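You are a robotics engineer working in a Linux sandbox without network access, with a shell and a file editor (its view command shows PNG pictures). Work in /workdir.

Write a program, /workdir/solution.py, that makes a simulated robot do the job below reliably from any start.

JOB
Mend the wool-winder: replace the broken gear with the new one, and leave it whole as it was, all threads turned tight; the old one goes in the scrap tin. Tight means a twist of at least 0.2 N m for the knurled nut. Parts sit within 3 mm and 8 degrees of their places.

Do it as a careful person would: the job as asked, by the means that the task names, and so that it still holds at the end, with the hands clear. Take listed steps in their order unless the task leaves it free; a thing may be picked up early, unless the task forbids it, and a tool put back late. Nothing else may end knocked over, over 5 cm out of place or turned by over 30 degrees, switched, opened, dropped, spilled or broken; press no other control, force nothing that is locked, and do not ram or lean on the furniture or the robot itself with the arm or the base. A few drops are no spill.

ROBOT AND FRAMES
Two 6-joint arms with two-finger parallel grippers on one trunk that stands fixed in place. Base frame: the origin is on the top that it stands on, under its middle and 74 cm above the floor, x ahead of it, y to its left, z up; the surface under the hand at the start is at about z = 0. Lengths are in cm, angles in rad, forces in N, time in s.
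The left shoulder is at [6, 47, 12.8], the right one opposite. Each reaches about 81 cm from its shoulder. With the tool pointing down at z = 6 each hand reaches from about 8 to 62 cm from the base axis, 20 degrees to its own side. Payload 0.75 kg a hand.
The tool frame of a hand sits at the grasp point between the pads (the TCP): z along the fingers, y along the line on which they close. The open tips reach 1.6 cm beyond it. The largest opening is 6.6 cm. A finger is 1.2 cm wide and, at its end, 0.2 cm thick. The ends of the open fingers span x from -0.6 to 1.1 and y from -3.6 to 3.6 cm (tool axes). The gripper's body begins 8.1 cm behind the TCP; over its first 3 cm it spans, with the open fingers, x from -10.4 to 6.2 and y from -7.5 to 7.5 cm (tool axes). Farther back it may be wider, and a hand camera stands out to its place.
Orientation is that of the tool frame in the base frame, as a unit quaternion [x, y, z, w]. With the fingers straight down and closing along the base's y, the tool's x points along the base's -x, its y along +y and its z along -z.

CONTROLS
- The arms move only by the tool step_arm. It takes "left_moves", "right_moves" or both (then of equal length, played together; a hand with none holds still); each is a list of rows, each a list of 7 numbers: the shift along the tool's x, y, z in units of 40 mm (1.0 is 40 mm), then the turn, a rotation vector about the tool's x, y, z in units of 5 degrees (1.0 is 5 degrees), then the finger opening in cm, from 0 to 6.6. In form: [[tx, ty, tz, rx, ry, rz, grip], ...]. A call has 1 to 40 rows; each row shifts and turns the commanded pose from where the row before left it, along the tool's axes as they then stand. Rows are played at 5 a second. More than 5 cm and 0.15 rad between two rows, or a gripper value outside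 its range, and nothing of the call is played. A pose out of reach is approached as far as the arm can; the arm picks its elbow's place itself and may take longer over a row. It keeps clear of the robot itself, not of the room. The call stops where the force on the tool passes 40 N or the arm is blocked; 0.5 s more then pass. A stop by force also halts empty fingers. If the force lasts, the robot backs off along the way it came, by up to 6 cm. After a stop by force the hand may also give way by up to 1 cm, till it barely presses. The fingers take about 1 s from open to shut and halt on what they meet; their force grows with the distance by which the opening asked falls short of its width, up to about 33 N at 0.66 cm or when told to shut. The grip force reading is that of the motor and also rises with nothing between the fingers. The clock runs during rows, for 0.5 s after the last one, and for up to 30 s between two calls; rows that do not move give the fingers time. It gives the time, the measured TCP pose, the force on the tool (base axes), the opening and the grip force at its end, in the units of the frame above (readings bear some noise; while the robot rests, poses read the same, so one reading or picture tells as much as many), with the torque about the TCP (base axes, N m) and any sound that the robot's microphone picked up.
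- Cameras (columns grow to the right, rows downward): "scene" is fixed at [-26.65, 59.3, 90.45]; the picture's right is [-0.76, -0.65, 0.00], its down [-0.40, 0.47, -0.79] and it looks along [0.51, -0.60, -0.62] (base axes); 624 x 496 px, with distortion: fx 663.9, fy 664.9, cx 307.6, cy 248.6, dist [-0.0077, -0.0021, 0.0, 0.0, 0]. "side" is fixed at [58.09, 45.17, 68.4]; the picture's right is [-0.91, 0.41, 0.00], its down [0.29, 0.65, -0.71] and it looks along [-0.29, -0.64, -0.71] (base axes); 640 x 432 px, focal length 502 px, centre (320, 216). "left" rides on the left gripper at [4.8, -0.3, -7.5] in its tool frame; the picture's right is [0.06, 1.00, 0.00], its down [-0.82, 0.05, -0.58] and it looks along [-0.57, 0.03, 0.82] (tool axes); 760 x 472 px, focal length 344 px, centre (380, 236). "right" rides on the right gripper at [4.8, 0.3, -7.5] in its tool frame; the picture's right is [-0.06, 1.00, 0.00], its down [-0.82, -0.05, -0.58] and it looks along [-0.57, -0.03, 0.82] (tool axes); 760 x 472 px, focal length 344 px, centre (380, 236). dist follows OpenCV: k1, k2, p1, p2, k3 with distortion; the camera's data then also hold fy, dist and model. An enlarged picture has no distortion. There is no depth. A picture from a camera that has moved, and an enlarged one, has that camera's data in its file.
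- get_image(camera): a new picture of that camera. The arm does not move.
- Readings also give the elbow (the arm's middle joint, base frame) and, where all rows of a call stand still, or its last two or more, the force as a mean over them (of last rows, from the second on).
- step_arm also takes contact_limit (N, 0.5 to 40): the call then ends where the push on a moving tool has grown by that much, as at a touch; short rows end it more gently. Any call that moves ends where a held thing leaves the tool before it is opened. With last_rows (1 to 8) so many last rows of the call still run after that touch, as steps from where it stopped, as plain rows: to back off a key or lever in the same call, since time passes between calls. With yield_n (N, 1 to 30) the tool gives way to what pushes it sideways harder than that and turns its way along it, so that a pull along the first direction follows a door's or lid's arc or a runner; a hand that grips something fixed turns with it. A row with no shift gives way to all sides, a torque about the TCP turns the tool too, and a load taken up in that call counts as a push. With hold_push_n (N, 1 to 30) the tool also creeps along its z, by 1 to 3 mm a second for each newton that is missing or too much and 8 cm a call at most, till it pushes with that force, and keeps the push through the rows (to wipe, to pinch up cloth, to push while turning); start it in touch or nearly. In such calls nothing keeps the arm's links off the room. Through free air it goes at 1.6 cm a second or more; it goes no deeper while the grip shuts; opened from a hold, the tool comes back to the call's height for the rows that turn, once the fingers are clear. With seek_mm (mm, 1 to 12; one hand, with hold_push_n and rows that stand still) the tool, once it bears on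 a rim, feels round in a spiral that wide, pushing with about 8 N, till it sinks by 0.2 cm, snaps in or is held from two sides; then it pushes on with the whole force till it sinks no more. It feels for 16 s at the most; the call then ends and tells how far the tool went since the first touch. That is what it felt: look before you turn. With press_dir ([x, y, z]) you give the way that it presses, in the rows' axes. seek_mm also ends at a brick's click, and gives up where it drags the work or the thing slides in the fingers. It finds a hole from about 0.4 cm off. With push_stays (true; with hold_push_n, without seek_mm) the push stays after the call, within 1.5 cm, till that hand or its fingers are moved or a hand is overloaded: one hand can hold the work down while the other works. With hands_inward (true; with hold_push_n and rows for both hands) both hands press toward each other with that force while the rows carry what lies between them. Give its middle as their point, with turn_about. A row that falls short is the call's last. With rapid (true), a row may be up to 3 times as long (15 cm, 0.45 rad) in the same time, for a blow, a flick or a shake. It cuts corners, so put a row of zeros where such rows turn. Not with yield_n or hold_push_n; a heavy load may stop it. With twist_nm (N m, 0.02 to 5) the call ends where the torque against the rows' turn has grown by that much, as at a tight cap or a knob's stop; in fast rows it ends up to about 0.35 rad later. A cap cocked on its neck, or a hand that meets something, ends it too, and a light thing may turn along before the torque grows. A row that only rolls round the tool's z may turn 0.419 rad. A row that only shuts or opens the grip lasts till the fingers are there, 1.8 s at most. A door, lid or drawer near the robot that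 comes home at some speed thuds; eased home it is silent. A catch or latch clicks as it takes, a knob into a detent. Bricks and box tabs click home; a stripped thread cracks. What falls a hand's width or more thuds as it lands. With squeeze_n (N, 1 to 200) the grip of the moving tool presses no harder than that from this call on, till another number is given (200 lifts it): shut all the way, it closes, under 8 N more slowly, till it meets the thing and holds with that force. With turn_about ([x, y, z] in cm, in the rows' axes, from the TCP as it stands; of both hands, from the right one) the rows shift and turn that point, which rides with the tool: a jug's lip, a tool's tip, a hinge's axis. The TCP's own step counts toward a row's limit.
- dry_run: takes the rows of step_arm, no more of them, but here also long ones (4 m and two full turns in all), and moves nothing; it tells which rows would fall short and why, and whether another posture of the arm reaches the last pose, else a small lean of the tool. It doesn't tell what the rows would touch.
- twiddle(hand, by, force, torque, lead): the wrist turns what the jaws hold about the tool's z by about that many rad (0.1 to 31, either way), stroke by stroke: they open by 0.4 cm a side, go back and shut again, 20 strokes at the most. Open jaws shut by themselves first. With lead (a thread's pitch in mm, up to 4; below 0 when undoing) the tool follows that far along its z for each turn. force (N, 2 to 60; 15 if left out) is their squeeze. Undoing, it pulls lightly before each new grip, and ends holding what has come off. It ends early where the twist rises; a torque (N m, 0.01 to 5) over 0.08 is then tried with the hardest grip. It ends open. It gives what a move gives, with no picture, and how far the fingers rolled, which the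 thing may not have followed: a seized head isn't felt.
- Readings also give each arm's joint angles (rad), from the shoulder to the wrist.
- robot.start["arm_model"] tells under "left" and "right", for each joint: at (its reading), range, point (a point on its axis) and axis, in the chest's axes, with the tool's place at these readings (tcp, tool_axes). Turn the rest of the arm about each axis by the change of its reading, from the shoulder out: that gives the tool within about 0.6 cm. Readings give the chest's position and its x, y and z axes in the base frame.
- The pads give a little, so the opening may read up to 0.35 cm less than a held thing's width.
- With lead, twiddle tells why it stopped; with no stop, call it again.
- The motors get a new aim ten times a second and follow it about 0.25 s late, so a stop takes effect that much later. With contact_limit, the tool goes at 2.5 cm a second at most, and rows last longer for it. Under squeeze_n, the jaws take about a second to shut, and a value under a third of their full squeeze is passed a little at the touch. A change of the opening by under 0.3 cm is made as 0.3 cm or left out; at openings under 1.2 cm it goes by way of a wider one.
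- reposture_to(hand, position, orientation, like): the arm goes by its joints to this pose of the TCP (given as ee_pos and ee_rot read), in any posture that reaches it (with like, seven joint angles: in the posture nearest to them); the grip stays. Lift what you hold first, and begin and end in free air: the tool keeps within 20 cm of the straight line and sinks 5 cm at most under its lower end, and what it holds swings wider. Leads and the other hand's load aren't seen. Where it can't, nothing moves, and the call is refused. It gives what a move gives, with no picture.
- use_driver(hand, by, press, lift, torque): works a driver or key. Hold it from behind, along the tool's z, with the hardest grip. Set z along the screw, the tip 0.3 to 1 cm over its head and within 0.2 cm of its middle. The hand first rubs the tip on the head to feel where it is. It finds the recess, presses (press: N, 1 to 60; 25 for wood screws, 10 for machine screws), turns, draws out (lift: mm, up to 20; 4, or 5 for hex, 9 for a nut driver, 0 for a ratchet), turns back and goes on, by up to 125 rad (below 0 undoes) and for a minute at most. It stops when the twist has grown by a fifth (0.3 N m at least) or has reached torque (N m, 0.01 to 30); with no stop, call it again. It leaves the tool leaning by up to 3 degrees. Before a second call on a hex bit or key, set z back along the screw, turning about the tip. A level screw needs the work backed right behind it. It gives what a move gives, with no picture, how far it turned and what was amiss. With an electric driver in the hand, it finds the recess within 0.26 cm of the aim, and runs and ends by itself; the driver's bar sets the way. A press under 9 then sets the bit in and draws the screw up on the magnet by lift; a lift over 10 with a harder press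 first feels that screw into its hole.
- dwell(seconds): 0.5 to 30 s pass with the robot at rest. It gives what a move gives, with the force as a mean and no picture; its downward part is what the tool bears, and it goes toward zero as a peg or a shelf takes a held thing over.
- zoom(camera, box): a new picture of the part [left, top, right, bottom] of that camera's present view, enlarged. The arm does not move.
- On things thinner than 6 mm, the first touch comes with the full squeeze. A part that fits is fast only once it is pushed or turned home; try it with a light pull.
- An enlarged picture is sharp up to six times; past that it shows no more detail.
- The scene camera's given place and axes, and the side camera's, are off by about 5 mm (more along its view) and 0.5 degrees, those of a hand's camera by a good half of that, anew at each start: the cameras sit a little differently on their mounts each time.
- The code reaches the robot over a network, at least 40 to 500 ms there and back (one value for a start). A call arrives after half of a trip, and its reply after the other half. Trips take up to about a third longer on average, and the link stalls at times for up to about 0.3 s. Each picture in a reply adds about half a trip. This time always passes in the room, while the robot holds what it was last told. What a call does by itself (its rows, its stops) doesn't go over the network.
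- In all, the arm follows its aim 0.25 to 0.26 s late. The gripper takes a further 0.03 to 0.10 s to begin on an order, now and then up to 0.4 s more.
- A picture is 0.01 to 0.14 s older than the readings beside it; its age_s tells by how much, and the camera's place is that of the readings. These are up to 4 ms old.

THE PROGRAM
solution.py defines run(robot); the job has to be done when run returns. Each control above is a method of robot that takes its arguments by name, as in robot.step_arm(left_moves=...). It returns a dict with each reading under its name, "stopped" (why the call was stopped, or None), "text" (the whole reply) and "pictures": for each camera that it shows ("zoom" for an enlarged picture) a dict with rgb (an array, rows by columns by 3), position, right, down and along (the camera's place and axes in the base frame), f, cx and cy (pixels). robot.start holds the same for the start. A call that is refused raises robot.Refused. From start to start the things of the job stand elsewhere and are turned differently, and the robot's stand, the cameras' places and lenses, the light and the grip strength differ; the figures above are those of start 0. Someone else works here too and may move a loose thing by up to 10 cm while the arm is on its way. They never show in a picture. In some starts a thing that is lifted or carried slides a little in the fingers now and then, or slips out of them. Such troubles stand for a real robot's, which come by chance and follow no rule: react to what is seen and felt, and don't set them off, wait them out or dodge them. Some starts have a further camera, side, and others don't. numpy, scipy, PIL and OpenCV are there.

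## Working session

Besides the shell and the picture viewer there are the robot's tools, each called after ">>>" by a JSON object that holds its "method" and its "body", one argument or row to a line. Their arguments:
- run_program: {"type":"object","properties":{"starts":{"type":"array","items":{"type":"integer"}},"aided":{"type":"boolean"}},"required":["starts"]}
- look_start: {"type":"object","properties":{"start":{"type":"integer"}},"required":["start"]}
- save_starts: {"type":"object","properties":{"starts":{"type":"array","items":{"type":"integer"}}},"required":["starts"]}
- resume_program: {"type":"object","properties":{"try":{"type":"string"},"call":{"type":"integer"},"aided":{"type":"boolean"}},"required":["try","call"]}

Start 0 reads:
time: 0.0
left_ee_pos: [35.1, 5.13, 23.95]
left_ee_rot: [0.001, 1.0, 0.007, -0.004]
left_contact_force: [-1.5, 1.1, -0.4]
left_ft_torque: [0.01, 0.01, 0.03]
left_finger_gap: 6.6
left_grasp_force: 0.0
left_joint angles: [0.963, 0.693, 0.0, 0.471, 0.0, 1.993, 0.962]
left_elbow: [19.59, 27.51, 32.11]
right_ee_pos: [32.45, -26.48, 29.94]
right_ee_rot: [-0.001, 1.0, -0.004, -0.003]
right_contact_force: [0.2, -0.1, 0.4]
right_ft_torque: [0.02, 0.01, 0.02]
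right_finger_gap: 6.6
right_grasp_force: 0.1
right_joint angles: [0.661, -0.051, 0.0, 1.391, -0.003, 1.812, 0.658]
right_elbow: [9.49, -44.3, 43.1]
chest position: [-0.0, 0.02, 12.8]
chest axes: [[1.0, 0.0, 0.0], [0.0, 1.0, 0.0], [0.0, 0.0, 1.0]]
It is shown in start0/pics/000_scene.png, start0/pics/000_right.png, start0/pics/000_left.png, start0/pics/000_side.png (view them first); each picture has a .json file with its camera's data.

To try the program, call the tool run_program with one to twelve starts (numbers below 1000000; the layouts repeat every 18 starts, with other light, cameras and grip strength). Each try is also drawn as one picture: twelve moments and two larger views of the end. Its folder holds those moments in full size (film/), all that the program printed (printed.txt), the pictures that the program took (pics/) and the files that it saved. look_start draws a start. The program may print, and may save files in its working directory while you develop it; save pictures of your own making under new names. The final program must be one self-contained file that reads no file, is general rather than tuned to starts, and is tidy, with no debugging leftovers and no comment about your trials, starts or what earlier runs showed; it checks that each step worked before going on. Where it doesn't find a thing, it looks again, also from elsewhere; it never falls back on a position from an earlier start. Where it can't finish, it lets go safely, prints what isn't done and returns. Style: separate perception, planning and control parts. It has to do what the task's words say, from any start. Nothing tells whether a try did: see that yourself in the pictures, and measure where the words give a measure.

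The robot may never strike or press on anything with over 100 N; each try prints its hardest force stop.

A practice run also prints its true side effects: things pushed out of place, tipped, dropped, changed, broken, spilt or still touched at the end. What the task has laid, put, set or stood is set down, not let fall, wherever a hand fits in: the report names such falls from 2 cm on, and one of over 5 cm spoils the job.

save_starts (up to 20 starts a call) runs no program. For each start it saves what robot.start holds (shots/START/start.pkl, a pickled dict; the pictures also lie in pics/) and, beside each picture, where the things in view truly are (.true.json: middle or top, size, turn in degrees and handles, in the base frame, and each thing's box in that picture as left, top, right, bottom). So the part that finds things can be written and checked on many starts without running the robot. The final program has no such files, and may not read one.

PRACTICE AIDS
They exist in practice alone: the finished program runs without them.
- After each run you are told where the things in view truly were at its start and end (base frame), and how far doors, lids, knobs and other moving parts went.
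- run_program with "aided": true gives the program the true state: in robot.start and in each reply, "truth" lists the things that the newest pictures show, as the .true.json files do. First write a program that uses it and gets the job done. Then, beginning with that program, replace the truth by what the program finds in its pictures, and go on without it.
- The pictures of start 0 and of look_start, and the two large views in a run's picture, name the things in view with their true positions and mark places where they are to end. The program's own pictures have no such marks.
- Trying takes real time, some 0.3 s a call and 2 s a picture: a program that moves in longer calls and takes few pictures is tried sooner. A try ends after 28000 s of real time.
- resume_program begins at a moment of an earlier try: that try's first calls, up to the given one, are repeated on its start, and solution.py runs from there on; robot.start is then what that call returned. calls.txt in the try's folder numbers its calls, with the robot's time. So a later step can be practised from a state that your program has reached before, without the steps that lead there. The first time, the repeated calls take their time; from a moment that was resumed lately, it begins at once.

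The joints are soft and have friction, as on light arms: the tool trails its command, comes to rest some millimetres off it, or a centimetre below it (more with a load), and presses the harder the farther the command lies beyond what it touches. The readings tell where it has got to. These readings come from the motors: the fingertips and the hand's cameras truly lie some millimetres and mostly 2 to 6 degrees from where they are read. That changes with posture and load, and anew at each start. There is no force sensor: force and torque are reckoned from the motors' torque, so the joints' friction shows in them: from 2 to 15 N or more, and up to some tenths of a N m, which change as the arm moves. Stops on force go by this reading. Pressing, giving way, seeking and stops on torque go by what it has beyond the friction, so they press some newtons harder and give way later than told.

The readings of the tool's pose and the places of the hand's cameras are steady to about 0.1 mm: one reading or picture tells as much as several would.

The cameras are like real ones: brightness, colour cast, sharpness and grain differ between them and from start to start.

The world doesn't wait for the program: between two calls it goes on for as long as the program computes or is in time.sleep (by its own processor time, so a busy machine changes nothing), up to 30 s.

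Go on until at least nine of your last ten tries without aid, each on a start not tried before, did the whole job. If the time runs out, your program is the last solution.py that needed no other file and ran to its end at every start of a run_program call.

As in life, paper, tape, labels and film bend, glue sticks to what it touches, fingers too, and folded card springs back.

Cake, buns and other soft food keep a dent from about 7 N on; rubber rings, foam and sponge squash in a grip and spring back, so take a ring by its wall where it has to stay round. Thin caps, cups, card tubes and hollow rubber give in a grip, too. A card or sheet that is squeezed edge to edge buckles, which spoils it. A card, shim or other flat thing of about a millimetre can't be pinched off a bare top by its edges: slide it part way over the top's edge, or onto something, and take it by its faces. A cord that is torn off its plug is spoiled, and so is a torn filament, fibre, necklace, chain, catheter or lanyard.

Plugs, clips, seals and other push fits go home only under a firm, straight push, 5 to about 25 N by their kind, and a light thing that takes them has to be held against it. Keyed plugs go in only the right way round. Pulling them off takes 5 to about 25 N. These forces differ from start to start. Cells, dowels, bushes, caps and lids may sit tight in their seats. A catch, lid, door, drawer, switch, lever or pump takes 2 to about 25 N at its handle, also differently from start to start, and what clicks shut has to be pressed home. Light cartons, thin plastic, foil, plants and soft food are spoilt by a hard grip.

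```bash
cd /workdir; ls -laR . | head -50; cat start0/pics/*.json; nproc; python3 -c "import cv2, scipy, numpy; print(cv2.__version__, scipy.__version__, numpy.__version__)"; pip list 2>/dev/null
```

```text
.:
total 16
drwxr-xr-x  4 agent agent 4096 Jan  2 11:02 .
drwxr-xr-x 22 root  root  4096 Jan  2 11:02 ..
drwxr-xr-x  2 agent agent 4096 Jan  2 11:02 pics
drwxr-xr-x  3 agent agent 4096 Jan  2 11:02 start0

./pics:
total 8
drwxr-xr-x 2 agent agent 4096 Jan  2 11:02 .
drwxr-xr-x 4 agent agent 4096 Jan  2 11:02 ..

./start0:
total 12
drwxr-xr-x 3 agent agent 4096 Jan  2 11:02 .
drwxr-xr-x 4 agent agent 4096 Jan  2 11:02 ..
drwxr-xr-x 2 agent agent 4096 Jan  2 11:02 pics

./start0/pics:
total 1840
drwxr-xr-x 2 agent agent   4096 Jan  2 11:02 .
drwxr-xr-x 3 agent agent   4096 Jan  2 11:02 ..
-rw-r--r-- 1 agent agent    193 Jan  1  1970 000_left.json
-rw-r--r-- 1 agent agent 510750 Jan  1  1970 000_left.png
-rw-r--r-- 1 agent agent    196 Jan  1  1970 000_right.json
-rw-r--r-- 1 agent agent 435117 Jan  1  1970 000_right.png
-rw-r--r-- 1 agent agent    269 Jan  1  1970 000_scene.json
-rw-r--r-- 1 agent agent 419005 Jan  1  1970 000_scene.png
-rw-r--r-- 1 agent agent    194 Jan  1  1970 000_side.json
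-rw-r--r-- 1 agent agent 485721 Jan  1  1970 000_side.png
{"position": [30.35, 4.74, 31.5], "right": [-0.0589, 0.9982, 0.0145], "down": [0.8212, 0.0401, 0.5693], "along": [0.5676, 0.0454, -0.8221], "f": 343.6, "cx": 380.0, "cy": 236.0, "age_s": 0.088}{"position": [27.67, -26.24, 37.43], "right": [0.0583, 0.9983, -0.0081], "down": [0.8192, -0.0432, 0.5719], "along": [0.5705, -0.04, -0.8203], "f": 343.6, "cx": 380.0, "cy": 236.0, "age_s": 0.067}{"position": [-26.65, 59.3, 90.45], "right": [-0.7613, -0.6485, 0.0], "down": [-0.4015, 0.4713, -0.7853], "along": [0.5092, -0.5978, -0.6192], "f": 663.9, "cx": 307.6, "cy": 248.6, "fy": 664.9, "dist": [-0.0077, -0.0021, 0.0, 0.0, 0], "model": "radial", "age_s": 0.069}{"position": [58.09, 45.17, 68.4], "right": [-0.9119, 0.4103, 0.0], "down": [0.2909, 0.6465, -0.7053], "along": [-0.2894, -0.6432, -0.7089], "f": 501.6, "cx": 320.0, "cy": 216.0, "age_s": 0.072}2
4.12.0 1.16.1 2.3.5
```

View /workdir/start0/pics/000_scene.png

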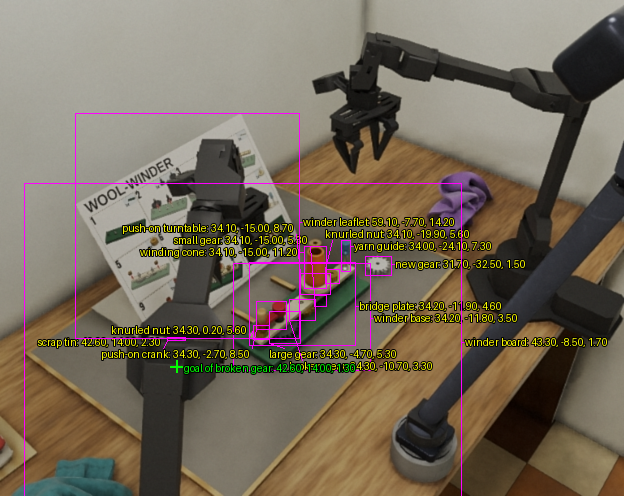

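View /workdir/start0/pics/000_right.png

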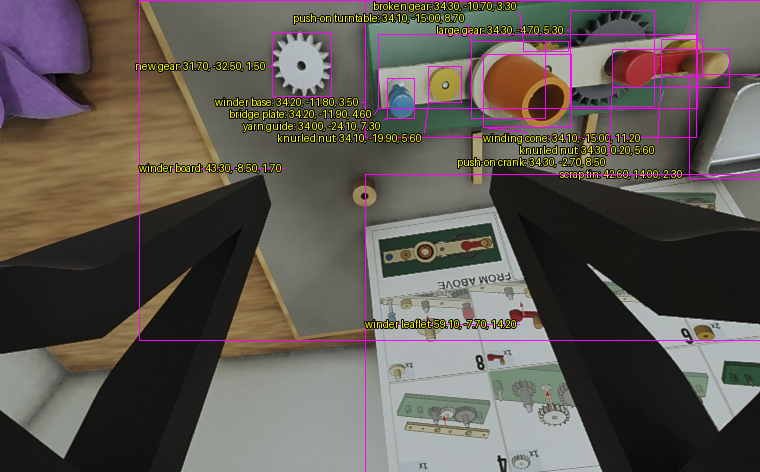

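View /workdir/start0/pics/000_left.png

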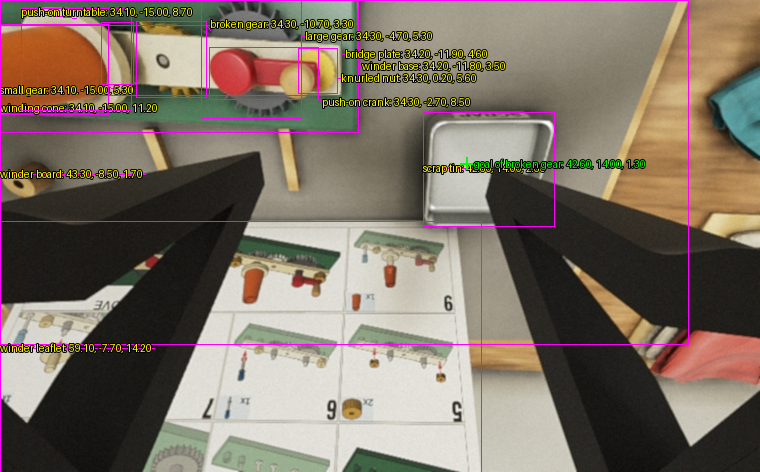

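View /workdir/start0/pics/000_side.png

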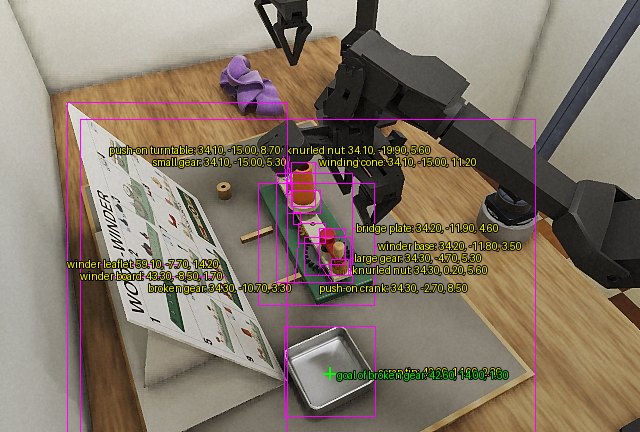

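>>> {"method": "save_starts", "body": {
  "starts": [0,1,2,3,4,5,6,7,8,9,10,11,12,13,14,15,16,17]
}}

```text
shots/0: start.pkl, pics/000_scene.true.json, pics/000_right.true.json, pics/000_left.true.json, pics/000_side.true.json
shots/1: start.pkl, pics/000_scene.true.json, pics/000_right.true.json, pics/000_left.true.json, pics/000_side.true.json
shots/2: start.pkl, pics/000_scene.true.json, pics/000_right.true.json, pics/000_left.true.json, pics/000_side.true.json
shots/3: start.pkl, pics/000_scene.true.json, pics/000_right.true.json, pics/000_left.true.json, pics/000_side.true.json
shots/4: start.pkl, pics/000_scene.true.json, pics/000_right.true.json, pics/000_left.true.json, pics/000_side.true.json
shots/5: start.pkl, pics/000_scene.true.json, pics/000_right.true.json, pics/000_left.true.json, pics/000_side.true.json
shots/6: start.pkl, pics/000_scene.true.json, pics/000_right.true.json, pics/000_left.true.json, pics/000_side.true.json
shots/7: start.pkl, pics/000_scene.true.json, pics/000_right.true.json, pics/000_left.true.json, pics/000_side.true.json
shots/8: start.pkl, pics/000_scene.true.json, pics/000_right.true.json, pics/000_left.true.json, pics/000_side.true.json
shots/9: start.pkl, pics/000_scene.true.json, pics/000_right.true.json, pics/000_left.true.json, pics/000_side.true.json
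shots/10: start.pkl, pics/000_scene.true.json, pics/000_right.true.json, pics/000_left.true.json, pics/000_side.true.json
shots/11: start.pkl, pics/000_scene.true.json, pics/000_right.true.json, pics/000_left.true.json, pics/000_side.true.json
shots/12: start.pkl, pics/000_scene.true.json, pics/000_right.true.json, pics/000_left.true.json, pics/000_side.true.json
shots/13: start.pkl, pics/000_scene.true.json, pics/000_right.true.json, pics/000_left.true.json, pics/000_side.true.json
shots/14: start.pkl, pics/000_scene.true.json, pics/000_right.true.json, pics/000_left.true.json, pics/000_side.true.json
shots/15: start.pkl, pics/000_scene.true.json, pics/000_right.true.json, pics/000_left.true.json, pics/000_side.true.json
shots/16: start.pkl, pics/000_scene.true.json, pics/000_right.true.json, pics/000_left.true.json, pics/000_side.true.json
shots/17: start.pkl, pics/000_scene.true.json, pics/000_right.true.json, pics/000_left.true.json, pics/000_side.true.json
```

```bash
cd /workdir; ls shots/0 shots/0/pics; cat shots/0/pics/000_scene.true.json; echo; python3 -c "
import pickle
d=pickle.load(open('shots/0/start.pkl','rb'))
for k,v in d.items():
    if k=='pictures':
        for c,p in v.items(): print(c,{a:(b.shape if a=='rgb' else b) for a,b in p.items()})
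    else: print(k,repr(v))
"
```

```text
shots/0:
pics
start.pkl

shots/0/pics:
000_left.json
000_left.png
000_left.true.json
000_right.json
000_right.png
000_right.true.json
000_scene.json
000_scene.png
000_scene.true.json
000_side.json
000_side.png
000_side.true.json
{"time_s": 0.0, "things": [{"name": "winder base", "centre": [34.2, -11.8, 3.5], "size": [29.0, 10.4, 5.2], "yaw": -91.0, "tilt": 0, "foot_top_z": [0.9, 6.1], "box": [233, 263, 370, 370]}, {"name": "large gear", "centre": [34.3, -4.7, 5.3], "size": [7.7, 7.7, 5.1], "yaw": -91.0, "tilt": 0, "foot_top_z": [2.7, 7.8], "box": [269, 311, 300, 343]}, {"name": "small gear", "centre": [34.1, -15.0, 5.3], "size": [4.1, 4.1, 5.1], "yaw": -91.0, "tilt": 0, "foot_top_z": [2.7, 7.8], "box": [314, 295, 326, 306]}, {"name": "new gear", "centre": [31.7, -32.5, 1.5], "size": [5.3, 5.3, 1.2], "yaw": -31.0, "tilt": 0, "foot_top_z": [0.9, 2.1], "box": [365, 256, 391, 275]}, {"name": "bridge plate", "centre": [34.2, -11.9, 4.6], "size": [27.2, 3.2, 0.8], "yaw": -91.0, "tilt": 0, "foot_top_z": [4.2, 5.0], "box": [249, 262, 355, 345]}, {"name": "yarn guide", "centre": [34.0, -24.1, 7.3], "size": [1.8, 1.8, 8.6], "yaw": -91.0, "tilt": 0, "foot_top_z": [3.0, 11.6], "box": [341, 240, 350, 271]}, {"name": "winding cone", "centre": [34.1, -15.0, 11.2], "size": [4.2, 4.2, 7.0], "yaw": -91.0, "tilt": 0, "foot_top_z": [7.7, 14.7], "box": [304, 246, 326, 288]}, {"name": "knurled nut", "centre": [34.3, 0.2, 5.6], "size": [2.6, 2.6, 1.3], "yaw": -91.0, "tilt": 0, "foot_top_z": [5.0, 6.3], "box": [253, 325, 269, 339]}, {"name": "knurled nut", "centre": [34.1, -19.9, 5.6], "size": [2.6, 2.6, 1.3], "yaw": -91.0, "tilt": 0, "foot_top_z": [5.0, 6.3], "box": [325, 269, 339, 283]}, {"name": "push-on crank", "centre": [34.3, -2.7, 8.5], "size": [6.6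, 2.6, 3.6], "yaw": -91.0, "tilt": 0, "foot_top_z": [6.7, 10.3], "box": [256, 301, 286, 329]}, {"name": "push-on turntable", "centre": [34.1, -15.0, 8.7], "size": [5.8, 5.8, 4.0], "yaw": -91.0, "tilt": 0, "foot_top_z": [6.7, 10.7], "box": [300, 273, 330, 294]}, {"name": "broken gear", "centre": [34.3, -10.7, 3.3], "size": [5.3, 5.2, 1.2], "yaw": -80.0, "tilt": 0, "foot_top_z": [2.7, 3.9], "box": [289, 299, 315, 320]}, {"name": "scrap tin", "top": [42.6, 14.0, 1.3], "size": [9.2, 9.2], "yaw": -87.0}, {"name": "scrap tin", "centre": [42.6, 14.0, 2.3], "size": [10.0, 10.0, 2.8], "yaw": -87.0, "tilt": 0, "foot_top_z": [0.9, 3.7], "box": [167, 337, 185, 340]}, {"name": "winder board", "centre": [43.3, -8.5, 1.7], "size": [72.0, 52.0, 3.3], "yaw": -87.0, "tilt": 0, "foot_top_z": [0.0, 3.3], "box": [24, 183, 461, 502]}, {"name": "winder leaflet", "centre": [59.1, -7.7, 14.2], "size": [42.0, 19.3, 26.5], "yaw": -87.0, "tilt": 0, "foot_top_z": [0.9, 27.4], "box": [75, 113, 299, 338]}]}
stopped None
text 'time: 0.0\nleft_ee_pos: [35.1, 5.13, 23.95]\nleft_ee_rot: [0.001, 1.0, 0.007, -0.004]\nleft_contact_force: [-1.5, 1.1, -0.4]\nleft_ft_torque: [0.01, 0.01, 0.03]\nleft_finger_gap: 6.6\nleft_grasp_force: 0.0\nleft_joint angles: [0.963, 0.693, 0.0, 0.471, 0.0, 1.993, 0.962]\nleft_elbow: [19.59, 27.51, 32.11]\nright_ee_pos: [32.45, -26.48, 29.94]\nright_ee_rot: [-0.001, 1.0, -0.004, -0.003]\nright_contact_force: [0.2, -0.1, 0.4]\nright_ft_torque: [0.02, 0.01, 0.02]\nright_finger_gap: 6.6\nright_grasp_force: 0.1\nright_joint angles: [0.661, -0.051, 0.0, 1.391, -0.003, 1.812, 0.658]\nright_elbow: [9.49, -44.3, 43.1]\nchest position: [-0.0, 0.02, 12.8]\nchest axes: [[1.0, 0.0, 0.0], [0.0, 1.0, 0.0], [0.0, 0.0, 1.0]]'
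time 0.0
left_ee_pos [35.1, 5.13, 23.95]
left_ee_rot [0.001, 1.0, 0.007, -0.004]
left_contact_force [-1.5, 1.1, -0.4]
left_ft_torque [0.01, 0.01, 0.03]
left_finger_gap 6.6
left_grasp_force 0.0
left_joint angles [0.963, 0.693, 0.0, 0.471, 0.0, 1.993, 0.962]
left_elbow [19.59, 27.51, 32.11]
right_ee_pos [32.45, -26.48, 29.94]
right_ee_rot [-0.001, 1.0, -0.004, -0.003]
right_contact_force [0.2, -0.1, 0.4]
right_ft_torque [0.02, 0.01, 0.02]
right_finger_gap 6.6
right_grasp_force 0.1
right_joint angles [0.661, -0.051, 0.0, 1.391, -0.003, 1.812, 0.658]
right_elbow [9.49, -44.3, 43.1]
chest position [-0.0, 0.02, 12.8]
chest axes [[1.0, 0.0, 0.0], [0.0, 1.0, 0.0], [0.0, 0.0, 1.0]]
scene {'position': array([-26.65,  59.3 ,  90.45]), 'right': array([-0.7613, -0.6485,  0.    ]), 'down': array([-0.4015,  0.4713, -0.7853]), 'along': array([ 0.5092, -0.5978, -0.6192]), 'f': 663.9, 'cx': 307.6, 'cy': 248.6, 'fy': 664.9, 'dist': array([-0.0077, -0.0021,  0.    ,  0.    ,  0.    ]), 'model': 'radial', 'age_s': 0.069, 'rgb': (496, 624, 3)}
right {'position': array([ 27.67, -26.24,  37.43]), 'right': array([ 0.0583,  0.9983, -0.0081]), 'down': array([ 0.8192, -0.0432,  0.5719]), 'along': array([ 0.5705, -0.04  , -0.8203]), 'f': 343.6, 'cx': 380.0, 'cy': 236.0, 'age_s': 0.067, 'rgb': (472, 760, 3)}
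left {'position': array([30.35,  4.74, 31.5 ]), 'right': array([-0.0589,  0.9982,  0.0145]), 'down': array([0.8212, 0.0401, 0.5693]), 'along': array([ 0.5676,  0.0454, -0.8221]), 'f': 343.6, 'cx': 380.0, 'cy': 236.0, 'age_s': 0.088, 'rgb': (472, 760, 3)}
side {'position': array([58.09, 45.17, 68.4 ]), 'right': array([-0.9119,  0.4103,  0.    ]), 'down': array([ 0.2909,  0.6465, -0.7053]), 'along': array([-0.2894, -0.6432, -0.7089]), 'f': 501.6, 'cx': 320.0, 'cy': 216.0, 'age_s': 0.072, 'rgb': (432, 640, 3)}
arm_model {'left': {'at': [0.9636, 0.69342, 0.00017, 0.47159, -0.00035, 1.99334, 0.96133], 'range': [[-3.05433, 3.05433], [-1.81514, 1.22173], [0.0, 0.0], [0.03491, 3.10669], [-3.05433, 3.05433], [-1.8326, 2.19911], [-3.05433, 3.05433]], 'point': [[6.0, 47.0, -4.8], [6.0, 47.0, 0.0], [6.0, 47.0, 0.0], [19.55, 27.49, 19.27], [30.04, 12.4, 27.16], [35.28, 4.86, 31.11], [35.18, 5.0, 20.64]], 'axis': [[0.0, 0.0, -1.0], [0.8212, 0.5706, 0.0], [0.0, 0.0, 0.0], [0.8212, 0.5706, 0.0], [-0.5243, 0.7545, -0.3948], [0.8211, 0.5707, 0.0003], [0.0093, -0.0139, 0.9999]], 'slides': [False, False, False, False, False, False, False], 'tcp': [35.1, 5.13, 11.14], 'tool_axes': [[-1.0, 0.0012, 0.0085], [0.0013, 0.9999, 0.0139], [-0.0085, 0.0139, -0.9999]]}, 'right': {'at': [0.66131, -0.05027, 0.0, 1.39068, -0.00297, 1.81095, 0.65816], 'range': [[-3.05433, 3.05433], [-1.81514, 1.22173], [0.0, 0.0], [0.03491, 3.10669], [-3.05433, 3.05433], [-1.8326, 2.19911], [-3.05433, 3.05433]], 'point': [[6.0, -47.0, -4.8], [6.0, -47.0, 0.0], [6.0, -47.0, 0.0], [9.5, -44.27, 30.26], [24.87, -32.31, 34.83], [32.55, -26.34, 37.12], [32.49, -26.42, 26.64]], 'axis': [[0.0, 0.0, 1.0], [-0.6142, 0.7892, 0.0], [0.0, 0.0, 0.0], [-0.6142, 0.7892, 0.0], [0.7683, 0.5979, 0.2284], [-0.6136, 0.7896, -0.0029], [-0.0059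, -0.0082, -0.9999]], 'slides': [False, False, False, False, False, False, False], 'tcp': [32.44, -26.5, 17.14], 'tool_axes': [[-1.0, -0.0016, 0.0052], [-0.0016, 1.0, -0.0082], [-0.0051, -0.0082, -1.0]]}}
```

```bash
cd /workdir; cat > /tmp/summ.py <<'E'
import json,glob,pickle,sys
for s in range(18):
    d=pickle.load(open(f'shots/{s}/start.pkl','rb'))
    T={}
    for f in glob.glob(f'shots/{s}/pics/*.true.json'):
        for t in json.load(open(f))['things']:
            if 'centre' in t: T[(t['name'],tuple(t['centre']))]=t
    print('=== start',s,list(d['pictures']),d['left_ee_pos'],d['right_ee_pos'],d['chest position'])
    for k in sorted(T):
        t=T[k]; print('  ',t['name'],t['centre'],t['size'],t['yaw'],t['foot_top_z'])
E
python3 /tmp/summ.py
```

```text
=== start 0 ['scene', 'right', 'left', 'side'] [35.1, 5.13, 23.95] [32.45, -26.48, 29.94] [-0.0, 0.02, 12.8]
   bridge plate [34.2, -11.9, 4.6] [27.2, 3.2, 0.8] -91.0 [4.2, 5.0]
   broken gear [34.3, -10.7, 3.3] [5.3, 5.2, 1.2] -80.0 [2.7, 3.9]
   knurled nut [34.1, -19.9, 5.6] [2.6, 2.6, 1.3] -91.0 [5.0, 6.3]
   knurled nut [34.3, 0.2, 5.6] [2.6, 2.6, 1.3] -91.0 [5.0, 6.3]
   large gear [34.3, -4.7, 5.3] [7.7, 7.7, 5.1] -91.0 [2.7, 7.8]
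   new gear [31.7, -32.5, 1.5] [5.3, 5.3, 1.2] -31.0 [0.9, 2.1]
   push-on crank [34.3, -2.7, 8.5] [6.6, 2.6, 3.6] -91.0 [6.7, 10.3]
   push-on turntable [34.1, -15.0, 8.7] [5.8, 5.8, 4.0] -91.0 [6.7, 10.7]
   scrap tin [42.6, 14.0, 2.3] [10.0, 10.0, 2.8] -87.0 [0.9, 3.7]
   small gear [34.1, -15.0, 5.3] [4.1, 4.1, 5.1] -91.0 [2.7, 7.8]
   winder base [34.2, -11.8, 3.5] [29.0, 10.4, 5.2] -91.0 [0.9, 6.1]
   winder board [43.3, -8.5, 1.7] [72.0, 52.0, 3.3] -87.0 [0.0, 3.3]
   winder leaflet [59.1, -7.7, 14.2] [42.0, 19.3, 26.5] -87.0 [0.9, 27.4]
   winding cone [34.1, -15.0, 11.2] [4.2, 4.2, 7.0] -91.0 [7.7, 14.7]
   yarn guide [34.0, -24.1, 7.3] [1.8, 1.8, 8.6] -91.0 [3.0, 11.6]
=== start 1 ['scene', 'right', 'left', 'side'] [39.68, 47.05, 28.49] [38.58, -41.15, 28.98] [0.01, -0.01, 12.8]
   bridge plate [29.1, -19.8, 4.6] [27.2, 3.2, 0.8] -89.0 [4.2, 5.0]
   broken gear [29.2, -18.6, 3.3] [5.3, 5.2, 1.2] -78.0 [2.7, 3.9]
   folded t-shirt [59.8, 39.6, 1.6] [18.9, 22.9, 2.1] -91.0 [0.4, 2.8]
   folded t-shirt [59.9, 40.5, 3.7] [18.9, 22.9, 2.1] -89.0 [2.7, 4.8]
   knurled nut [28.9, -7.7, 5.6] [2.6, 2.6, 1.3] -89.0 [5.0, 6.3]
   knurled nut [29.2, -27.8, 5.6] [2.6, 2.6, 1.3] -89.0 [5.0, 6.3]
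   large gear [29.0, -12.6, 5.3] [7.7, 7.7, 5.1] -89.0 [2.7, 7.8]
   new gear [35.0, -40.2, 1.5] [5.3, 5.3, 1.2] 16.0 [0.9, 2.1]
   push-on crank [29.0, -10.6, 8.5] [6.6, 2.6, 3.6] -89.0 [6.7, 10.3]
   push-on turntable [29.1, -22.9, 8.7] [5.8, 5.8, 4.0] -89.0 [6.7, 10.7]
   small gear [29.1, -22.9, 5.3] [4.1, 4.1, 5.1] -89.0 [2.7, 7.8]Traceback (most recent call last):
  File "/tmp/summ.py", line 10, in <module>
    t=T[k]; print('  ',t['name'],t['centre'],t['size'],t['yaw'],t['foot_top_z'])
                                             ~^^^^^^^^
KeyError: 'size'
```

```bash
cd /workdir; mkdir -p v; python3 -c "
from PIL import Image
for cam in ['scene','left','right']:
    ims=[Image.open(f'shots/{s}/pics/000_{cam}.png') for s in range(18)]
    w,h=ims[0].size
    for k in range(2):
        M=Image.new('RGB',(w*3,h*3))
        for i in range(9): M.paste(ims[k*9+i],((i%3)*w,(i//3)*h))
        M.save(f'v/m_{cam}{k}.png')
"
```

```text
(no output)
```

```bash
cd /workdir; cat > /tmp/summ.py <<'E'
import json,glob,pickle,sys
for s in range(18):
    d=pickle.load(open(f'shots/{s}/start.pkl','rb'))
    T={}
    for f in glob.glob(f'shots/{s}/pics/*.true.json'):
        for t in json.load(open(f))['things']:
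            if 'centre' in t: T[(t['name'],tuple(t['centre']))]=t
    print('=== start',s,list(d['pictures']),d['left_ee_pos'],d['right_ee_pos'])
    print('   ','; '.join(f"{t['name']} {t['centre']} {t.get('size') if s<3 or 'winder' in t['name'] else ''} {t.get('yaw')}" for t in [T[k] for k in sorted(T)]))
E
python3 /tmp/summ.py
```

```text
=== start 0 ['scene', 'right', 'left', 'side'] [35.1, 5.13, 23.95] [32.45, -26.48, 29.94]
    bridge plate [34.2, -11.9, 4.6] [27.2, 3.2, 0.8] -91.0; broken gear [34.3, -10.7, 3.3] [5.3, 5.2, 1.2] -80.0; knurled nut [34.1, -19.9, 5.6] [2.6, 2.6, 1.3] -91.0; knurled nut [34.3, 0.2, 5.6] [2.6, 2.6, 1.3] -91.0; large gear [34.3, -4.7, 5.3] [7.7, 7.7, 5.1] -91.0; new gear [31.7, -32.5, 1.5] [5.3, 5.3, 1.2] -31.0; push-on crank [34.3, -2.7, 8.5] [6.6, 2.6, 3.6] -91.0; push-on turntable [34.1, -15.0, 8.7] [5.8, 5.8, 4.0] -91.0; scrap tin [42.6, 14.0, 2.3] [10.0, 10.0, 2.8] -87.0; small gear [34.1, -15.0, 5.3] [4.1, 4.1, 5.1] -91.0; winder base [34.2, -11.8, 3.5] [29.0, 10.4, 5.2] -91.0; winder board [43.3, -8.5, 1.7] [72.0, 52.0, 3.3] -87.0; winder leaflet [59.1, -7.7, 14.2] [42.0, 19.3, 26.5] -87.0; winding cone [34.1, -15.0, 11.2] [4.2, 4.2, 7.0] -91.0; yarn guide [34.0, -24.1, 7.3] [1.8, 1.8, 8.6] -91.0
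=== start 1 ['scene', 'right', 'left', 'side'] [39.68, 47.05, 28.49] [38.58, -41.15, 28.98]
    bridge plate [29.1, -19.8, 4.6] [27.2, 3.2, 0.8] -89.0; broken gear [29.2, -18.6, 3.3] [5.3, 5.2, 1.2] -78.0; folded t-shirt [59.8, 39.6, 1.6] [18.9, 22.9, 2.1] -91.0; folded t-shirt [59.9, 40.5, 3.7] [18.9, 22.9, 2.1] -89.0; knurled nut [28.9, -7.7, 5.6] [2.6, 2.6, 1.3] -89.0; knurled nut [29.2, -27.8, 5.6] [2.6, 2.6, 1.3] -89.0; large gear [29.0, -12.6, 5.3] [7.7, 7.7, 5.1] -89.0; new gear [35.0, -40.2, 1.5] [5.3, 5.3, 1.2] 16.0; push-on crank [29.0, -10.6, 8.5] [6.6, 2.6, 3.6] -89.0; push-on turntable [29.1, -22.9, 8.7] [5.8, 5.8, 4.0] -89.0; small gear [29.1, -22.9, 5.3] [4.1, 4.1, 5.1] -89.0; small t-shirt [31.1, 33.9, 3.2] None None; winder base [29.1, -19.7, 3.5] [29.0, 10.4, 5.2] -89.0; winding cone [29.1, -22.9, 11.2] [4.2, 4.2, 7.0] -89.0; yarn guide [29.2, -32.0, 7.3] [1.8, 1.8, 8.6] -89.0
=== start 2 ['scene', 'right', 'left', 'side'] [30.74, 17.55, 27.16] [31.96, -15.15, 24.16]
    bridge plate [30.3, 1.8, 4.6] [27.2, 3.2, 0.8] -99.0; broken gear [30.5, 2.9, 3.3] [5.3, 5.2, 1.2] -88.0; knurled nut [29.0, -6.1, 5.6] [2.6, 2.6, 1.3] -99.0; knurled nut [32.2, 13.7, 5.6] [2.6, 2.6, 1.3] -99.0; large gear [31.4, 8.9, 5.3] [7.7, 7.7, 5.1] -99.0; new gear [40.0, -30.9, 1.5] [5.3, 5.3, 1.2] -116.0; push-on crank [31.7, 10.9, 8.5] [6.6, 2.6, 3.6] -99.0; push-on turntable [29.8, -1.2, 8.7] [5.8, 5.8, 4.0] -99.0; scrap tin [47.3, 12.5, 2.3] [10.0, 10.0, 2.8] -90.0; small gear [29.8, -1.2, 5.3] [4.1, 4.1, 5.1] -99.0; winder base [30.3, 1.9, 3.5] [29.0, 10.4, 5.2] -99.0; winder board [46.8, -10.0, 1.7] [72.0, 52.0, 3.3] -90.0; winder leaflet [62.7, -10.0, 14.2] [42.0, 19.3, 26.5] -90.0; winding cone [29.8, -1.2, 11.2] [4.2, 4.2, 7.0] -99.0; yarn guide [28.3, -10.3, 7.3] [1.8,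 1.8, 8.6] -99.0
=== start 3 ['scene', 'right', 'left', 'side'] [28.86, 30.4, 35.67] [39.5, -46.96, 20.4]
    bridge plate [26.2, 18.6, 4.6]  -85.0; broken gear [26.2, 19.7, 3.3]  -74.0; knurled nut [25.2, 30.6, 5.6]  -85.0; knurled nut [26.9, 10.6, 5.6]  -85.0; large gear [25.6, 25.7, 5.3]  -85.0; new gear [31.6, -12.0, 1.5]  -142.0; push-on crank [25.4, 27.7, 8.5]  -85.0; push-on turntable [26.4, 15.5, 8.7]  -85.0; salon towel [29.1, -52.4, 3.1]  None; scrap tin [41.3, 23.3, 2.3]  -89.0; small gear [26.4, 15.5, 5.3]  -85.0; small t-shirt [31.1, 53.9, 3.2]  None; winder base [26.2, 18.7, 3.5] [29.0, 10.4, 5.2] -85.0; winding cone [26.4, 15.5, 11.2]  -85.0; yarn guide [27.2, 6.4, 7.3]  -85.0
=== start 4 ['scene', 'right', 'left', 'side'] [35.19, 4.54, 24.07] [42.75, -38.21, 24.18]
    bridge plate [29.0, -11.9, 4.6]  -99.0; broken gear [29.3, -10.8, 3.3]  -87.0; knurled nut [27.8, -19.8, 5.6]  -99.0; knurled nut [30.8, 0.0, 5.6]  -99.0; large gear [30.1, -4.8, 5.3]  -99.0; new gear [28.7, -30.8, 1.5]  -91.0; push-on crank [30.4, -2.8, 8.5]  -99.0; push-on turntable [28.5, -15.0, 8.7]  -99.0; scrap tin [47.0, 13.9, 2.3]  -91.0; small gear [28.5, -15.0, 5.3]  -99.0; winder base [29.0, -11.8, 3.5] [29.0, 10.4, 5.2] -99.0; winder board [46.1, -8.6, 1.7] [72.0, 52.0, 3.3] -91.0; winder leaflet [62.0, -8.9, 14.2] [42.0, 19.3, 26.5] -91.0; winding cone [28.5, -15.0, 11.2]  -99.0; yarn guide [27.2, -24.0, 7.3]  -99.0
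=== start 5 ['scene', 'right', 'left', 'side'] [29.02, 1.02, 24.09] [36.07, -33.66, 24.28]
    bridge plate [34.1, -12.9, 4.6]  -74.0; broken gear [33.8, -11.8, 3.3]  -62.0; knurled nut [30.6, -1.3, 5.6]  -74.0; knurled nut [36.3, -20.6, 5.6]  -74.0; large gear [32.0, -6.0, 5.3]  -74.0; new gear [19.9, -17.4, 1.3]  121.0; push-on crank [31.5, -4.1, 8.5]  -74.0; push-on turntable [34.9, -15.9, 8.7]  -74.0; salon towel [29.1, -62.4, 3.1]  None; scrap tin [47.3, 12.5, 2.3]  -90.0; small gear [34.9, -15.9, 5.3]  -74.0; winder base [34.0, -12.8, 3.5] [29.0, 10.4, 5.2] -74.0; winder board [46.8, -10.0, 1.7] [72.0, 52.0, 3.3] -90.0; winding cone [34.9, -15.9, 11.2]  -74.0; yarn guide [37.5, -24.6, 7.3]  -74.0
=== start 6 ['scene', 'right', 'left', 'side'] [34.3, 9.08, 24.1] [34.96, -23.06, 24.24]
    bridge plate [29.8, -4.2, 4.6]  -96.0; broken gear [30.0, -3.0, 3.3]  -85.0; knurled nut [28.9, -12.1, 5.6]  -96.0; knurled nut [31.1, 7.9, 5.6]  -96.0; large gear [30.6, 3.0, 5.3]  -96.0; new gear [31.5, -29.9, 1.5]  -39.0; push-on crank [30.8, 5.0, 8.5]  -96.0; push-on turntable [29.4, -7.2, 8.7]  -96.0; scrap tin [47.5, 5.6, 2.3]  -91.0; small gear [29.4, -7.2, 5.3]  -96.0; winder base [29.8, -4.1, 3.5] [29.0, 10.4, 5.2] -96.0; winder board [46.5, -16.9, 1.7] [72.0, 52.0, 3.3] -91.0; winder leaflet [62.4, -17.2, 14.2] [42.0, 19.3, 26.5] -91.0; winding cone [29.4, -7.2, 11.2]  -96.0; yarn guide [28.4, -16.3, 7.3]  -96.0
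=== start 7 ['scene', 'right', 'left', 'side'] [29.07, 0.78, 23.79] [31.55, -27.47, 31.57]
    bridge plate [30.5, -12.5, 4.6]  -94.0; broken gear [30.6, -11.3, 3.3]  -83.0; knurled nut [29.8, -20.4, 5.6]  -94.0; knurled nut [31.4, -0.4, 5.6]  -94.0; large gear [31.0, -5.3, 5.3]  -94.0; new gear [42.4, -16.2, 1.5]  -3.0; push-on crank [31.2, -3.3, 8.5]  -94.0; push-on turntable [30.2, -15.5, 8.7]  -94.0; scrap tin [47.1, 10.1, 2.3]  -91.0; small gear [30.2, -15.5, 5.3]  -94.0; winder base [30.5, -12.4, 3.5] [29.0, 10.4, 5.2] -94.0; winder board [46.4, -12.4, 1.7] [72.0, 52.0, 3.3] -91.0; winder leaflet [62.3, -12.6, 14.2] [42.0, 19.3, 26.5] -91.0; winding cone [30.2, -15.5, 11.2]  -94.0; yarn guide [29.5, -24.6, 7.3]  -94.0
=== start 8 ['scene', 'right', 'left', 'side'] [31.46, 16.39, 24.18] [32.17, -14.73, 24.23]
    bridge plate [29.7, 0.5, 4.6]  -94.0; broken gear [29.9, 1.7, 3.3]  -83.0; knurled nut [29.1, -7.4, 5.6]  -94.0; knurled nut [30.6, 12.6, 5.6]  -94.0; large gear [30.3, 7.7, 5.3]  -94.0; new gear [30.2, -23.1, 1.5]  -163.0; push-on crank [30.4, 9.7, 8.5]  -94.0; push-on turntable [29.5, -2.5, 8.7]  -94.0; scrap tin [47.1, 7.8, 2.3]  -90.0; small gear [29.5, -2.5, 5.3]  -94.0; small t-shirt [31.1, 38.9, 3.2]  None; winder base [29.7, 0.6, 3.5] [29.0, 10.4, 5.2] -94.0; winder board [46.7, -14.7, 1.7] [72.0, 52.0, 3.3] -90.0; winding cone [29.5, -2.5, 11.2]  -94.0; yarn guide [28.8, -11.6, 7.3]  -94.0
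=== start 9 ['scene', 'right', 'left', 'side'] [33.37, 12.08, 26.55] [31.83, -15.6, 24.16]
    bridge plate [29.4, -2.4, 4.6]  -79.0; broken gear [29.3, -1.2, 3.3]  -68.0; knurled nut [27.2, 9.5, 5.6]  -79.0; knurled nut [30.9, -10.3, 5.6]  -79.0; large gear [28.1, 4.7, 5.3]  -79.0; new gear [26.5, -22.9, 1.5]  27.0; push-on crank [27.7, 6.6, 8.5]  -79.0; push-on turntable [30.0, -5.4, 8.7]  -79.0; scrap tin [46.3, 15.2, 2.3]  -93.0; small gear [30.0, -5.4, 5.3]  -79.0; winder base [29.4, -2.3, 3.5] [29.0, 10.4, 5.2] -79.0; winder board [44.7, -7.2, 1.7] [72.0, 52.0, 3.3] -93.0; winder leaflet [60.6, -8.0, 14.2] [42.0, 19.3, 26.5] -93.0; winding cone [30.0, -5.4, 11.2]  -79.0; yarn guide [31.7, -14.4, 7.3]  -79.0
=== start 10 ['scene', 'right', 'left', 'side'] [32.07, 15.13, 24.16] [31.45, -16.36, 27.25]
    bridge plate [30.3, -0.6, 4.6]  -95.0; broken gear [30.5, 0.6, 3.3]  -84.0; knurled nut [29.6, -8.5, 5.6]  -95.0; knurled nut [31.4, 11.5, 5.6]  -95.0; large gear [30.9, 6.6, 5.3]  -95.0; new gear [33.2, -25.3, 1.5]  43.0; push-on crank [31.1, 8.6, 8.5]  -95.0; push-on turntable [30.0, -3.6, 8.7]  -95.0; scrap tin [47.3, 7.5, 2.3]  -90.0; small gear [30.0, -3.6, 5.3]  -95.0; small t-shirt [31.1, 38.9, 3.2]  None; winder base [30.3, -0.5, 3.5] [29.0, 10.4, 5.2] -95.0; winder board [46.8, -15.0, 1.7] [72.0, 52.0, 3.3] -90.0; winding cone [30.0, -3.6, 11.2]  -95.0; yarn guide [29.2, -12.7, 7.3]  -95.0
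=== start 11 ['scene', 'right', 'left', 'side'] [34.08, 9.88, 24.06] [41.49, -34.05, 24.17]
    bridge plate [26.2, -6.8, 4.6]  -88.0; broken gear [26.2, -5.6, 3.3]  -77.0; knurled nut [25.8, 5.3, 5.6]  -88.0; knurled nut [26.4, -14.8, 5.6]  -88.0; large gear [26.0, 0.4, 5.3]  -88.0; new gear [37.4, -11.0, 1.5]  -167.0; push-on crank [25.9, 2.4, 8.5]  -88.0; push-on turntable [26.3, -9.8, 8.7]  -88.0; scrap tin [45.3, 17.7, 2.3]  -90.0; small gear [26.3, -9.8, 5.3]  -88.0; winder base [26.2, -6.7, 3.5] [29.0, 10.4, 5.2] -88.0; winder board [44.9, -4.8, 1.7] [72.0, 52.0, 3.3] -90.0; winder leaflet [60.8, -4.7, 14.2] [42.0, 19.3, 26.5] -90.0; winding cone [26.3, -9.8, 11.2]  -88.0; yarn guide [26.5, -18.9, 7.3]  -88.0
=== start 12 ['scene', 'right', 'left', 'side'] [33.14, 12.56, 24.07] [30.66, -17.75, 24.28]
    bridge plate [29.9, -3.3, 4.6]  -84.0; broken gear [29.9, -2.1, 3.3]  -73.0; knurled nut [28.8, 8.8, 5.6]  -84.0; knurled nut [30.7, -11.3, 5.6]  -84.0; large gear [29.2, 3.9, 5.3]  -84.0; new gear [37.4, -24.5, 1.5]  130.0; push-on crank [29.0, 5.9, 8.5]  -84.0; push-on turntable [30.2, -6.4, 8.7]  -84.0; scrap tin [45.1, 18.8, 2.3]  -88.0; small gear [30.2, -6.4, 5.3]  -84.0; winder base [29.9, -3.2, 3.5] [29.0, 10.4, 5.2] -84.0; winder board [45.3, -3.7, 1.7] [72.0, 52.0, 3.3] -88.0; winder leaflet [61.2, -3.2, 14.2] [42.0, 19.3, 26.5] -88.0; winding cone [30.2, -6.4, 11.2]  -84.0; yarn guide [31.1, -15.4, 7.3]  -84.0
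=== start 13 ['scene', 'right', 'left', 'side'] [27.74, 8.52, 27.69] [31.77, -15.69, 24.2]
    bridge plate [29.4, -1.3, 4.6]  -79.0; broken gear [29.3, -0.2, 3.3]  -68.0; knurled nut [27.2, 10.6, 5.6]  -79.0; knurled nut [30.9, -9.2, 5.6]  -79.0; large gear [28.1, 5.7, 5.3]  -79.0; new gear [38.2, -22.1, 1.5]  1.0; push-on crank [27.7, 7.7, 8.5]  -79.0; push-on turntable [30.0, -4.4, 8.7]  -79.0; scrap tin [44.7, 18.3, 2.3]  -88.0; small gear [30.0, -4.4, 5.3]  -79.0; winder base [29.4, -1.2, 3.5] [29.0, 10.4, 5.2] -79.0; winder board [44.9, -4.2, 1.7] [72.0, 52.0, 3.3] -88.0; winder leaflet [60.8, -3.7, 14.2] [42.0, 19.3, 26.5] -88.0; winding cone [30.0, -4.4, 11.2]  -79.0; yarn guide [31.7, -13.3, 7.3]  -79.0
=== start 14 ['scene', 'right', 'left', 'side'] [33.97, 10.28, 24.07] [30.49, -18.05, 24.19]
    bridge plate [31.6, -3.3, 4.6]  -93.0; broken gear [31.7, -2.1, 3.3]  -81.0; knurled nut [31.2, -11.3, 5.6]  -93.0; knurled nut [32.2, 8.8, 5.6]  -93.0; large gear [31.9, 3.9, 5.3]  -93.0; new gear [24.8, -36.0, 1.5]  6.0; push-on crank [32.0, 5.9, 8.5]  -93.0; push-on turntable [31.4, -6.4, 8.7]  -93.0; scrap tin [46.6, 7.9, 2.3]  -91.0; small gear [31.4, -6.4, 5.3]  -93.0; winder base [31.6, -3.2, 3.5] [29.0, 10.4, 5.2] -93.0; winder board [45.9, -14.6, 1.7] [72.0, 52.0, 3.3] -91.0; winder leaflet [61.8, -14.7, 14.2] [42.0, 19.3, 26.5] -91.0; winding cone [31.4, -6.4, 11.2]  -93.0; yarn guide [31.0, -15.5, 7.3]  -93.0
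=== start 15 ['scene', 'right', 'left', 'side'] [31.03, 17.13, 24.16] [33.25, -12.32, 27.28]
    bridge plate [23.1, -0.1, 4.6]  -92.0; broken gear [23.2, 1.0, 3.3]  -81.0; knurled nut [22.8, -8.1, 5.6]  -92.0; knurled nut [23.5, 12.0, 5.6]  -92.0; large gear [23.3, 7.1, 5.3]  -92.0; new gear [36.5, 2.0, 1.5]  -175.0; push-on crank [23.4, 9.1, 8.5]  -92.0; push-on turntable [23.0, -3.2, 8.7]  -92.0; scrap tin [42.2, 24.8, 2.3]  -90.0; small gear [23.0, -3.2, 5.3]  -92.0; winder base [23.1, 0.0, 3.5] [29.0, 10.4, 5.2] -92.0; winder board [41.8, 2.3, 1.7] [72.0, 52.0, 3.3] -90.0; winder leaflet [57.7, 2.4, 14.2] [42.0, 19.3, 26.5] -90.0; winding cone [23.0, -3.2, 11.2]  -92.0; yarn guide [22.7, -12.3, 7.3]  -92.0
=== start 16 ['scene', 'right', 'left', 'side'] [34.92, 6.16, 24.02] [30.44, -18.14, 24.25]
    bridge plate [35.1, -6.8, 4.6]  -84.0; broken gear [35.0, -5.6, 3.3]  -73.0; knurled nut [33.9, 5.2, 5.6]  -84.0; knurled nut [35.9, -14.8, 5.6]  -84.0; large gear [34.4, 0.3, 5.3]  -84.0; new gear [20.1, -27.9, 1.5]  -136.0; push-on crank [34.2, 2.3, 8.5]  -84.0; push-on turntable [35.4, -9.9, 8.7]  -84.0; scrap tin [46.7, 16.6, 2.3]  -93.0; small gear [35.4, -9.9, 5.3]  -84.0; winder base [35.1, -6.7, 3.5] [29.0, 10.4, 5.2] -84.0; winder board [44.9, -5.8, 1.7] [72.0, 52.0, 3.3] -93.0; winder leaflet [60.7, -6.8, 14.2] [42.0, 19.3, 26.5] -93.0; winding cone [35.4, -9.9, 11.2]  -84.0; yarn guide [36.3, -19.0, 7.3]  -84.0
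=== start 17 ['scene', 'right', 'left', 'side'] [34.68, 7.57, 24.09] [30.28, -18.35, 24.19]
    bridge plate [29.6, -7.7, 4.6]  -98.0; broken gear [29.9, -6.5, 3.3]  -87.0; knurled nut [28.5, -15.6, 5.6]  -98.0; knurled nut [31.3, 4.3, 5.6]  -98.0; large gear [30.6, -0.6, 5.3]  -98.0; new gear [32.1, -28.1, 1.5]  -145.0; push-on crank [30.9, 1.4, 8.5]  -98.0; push-on turntable [29.2, -10.8, 8.7]  -98.0; scrap tin [46.5, 16.4, 2.3]  -92.0; small gear [29.2, -10.8, 5.3]  -98.0; winder base [29.6, -7.6, 3.5] [29.0, 10.4, 5.2] -98.0; winder board [45.4, -6.1, 1.7] [72.0, 52.0, 3.3] -92.0; winder leaflet [61.3, -6.5, 14.2] [42.0, 19.3, 26.5] -92.0; winding cone [29.2, -10.8, 11.2]  -98.0; yarn guide [28.0, -19.8, 7.3]  -98.0
```

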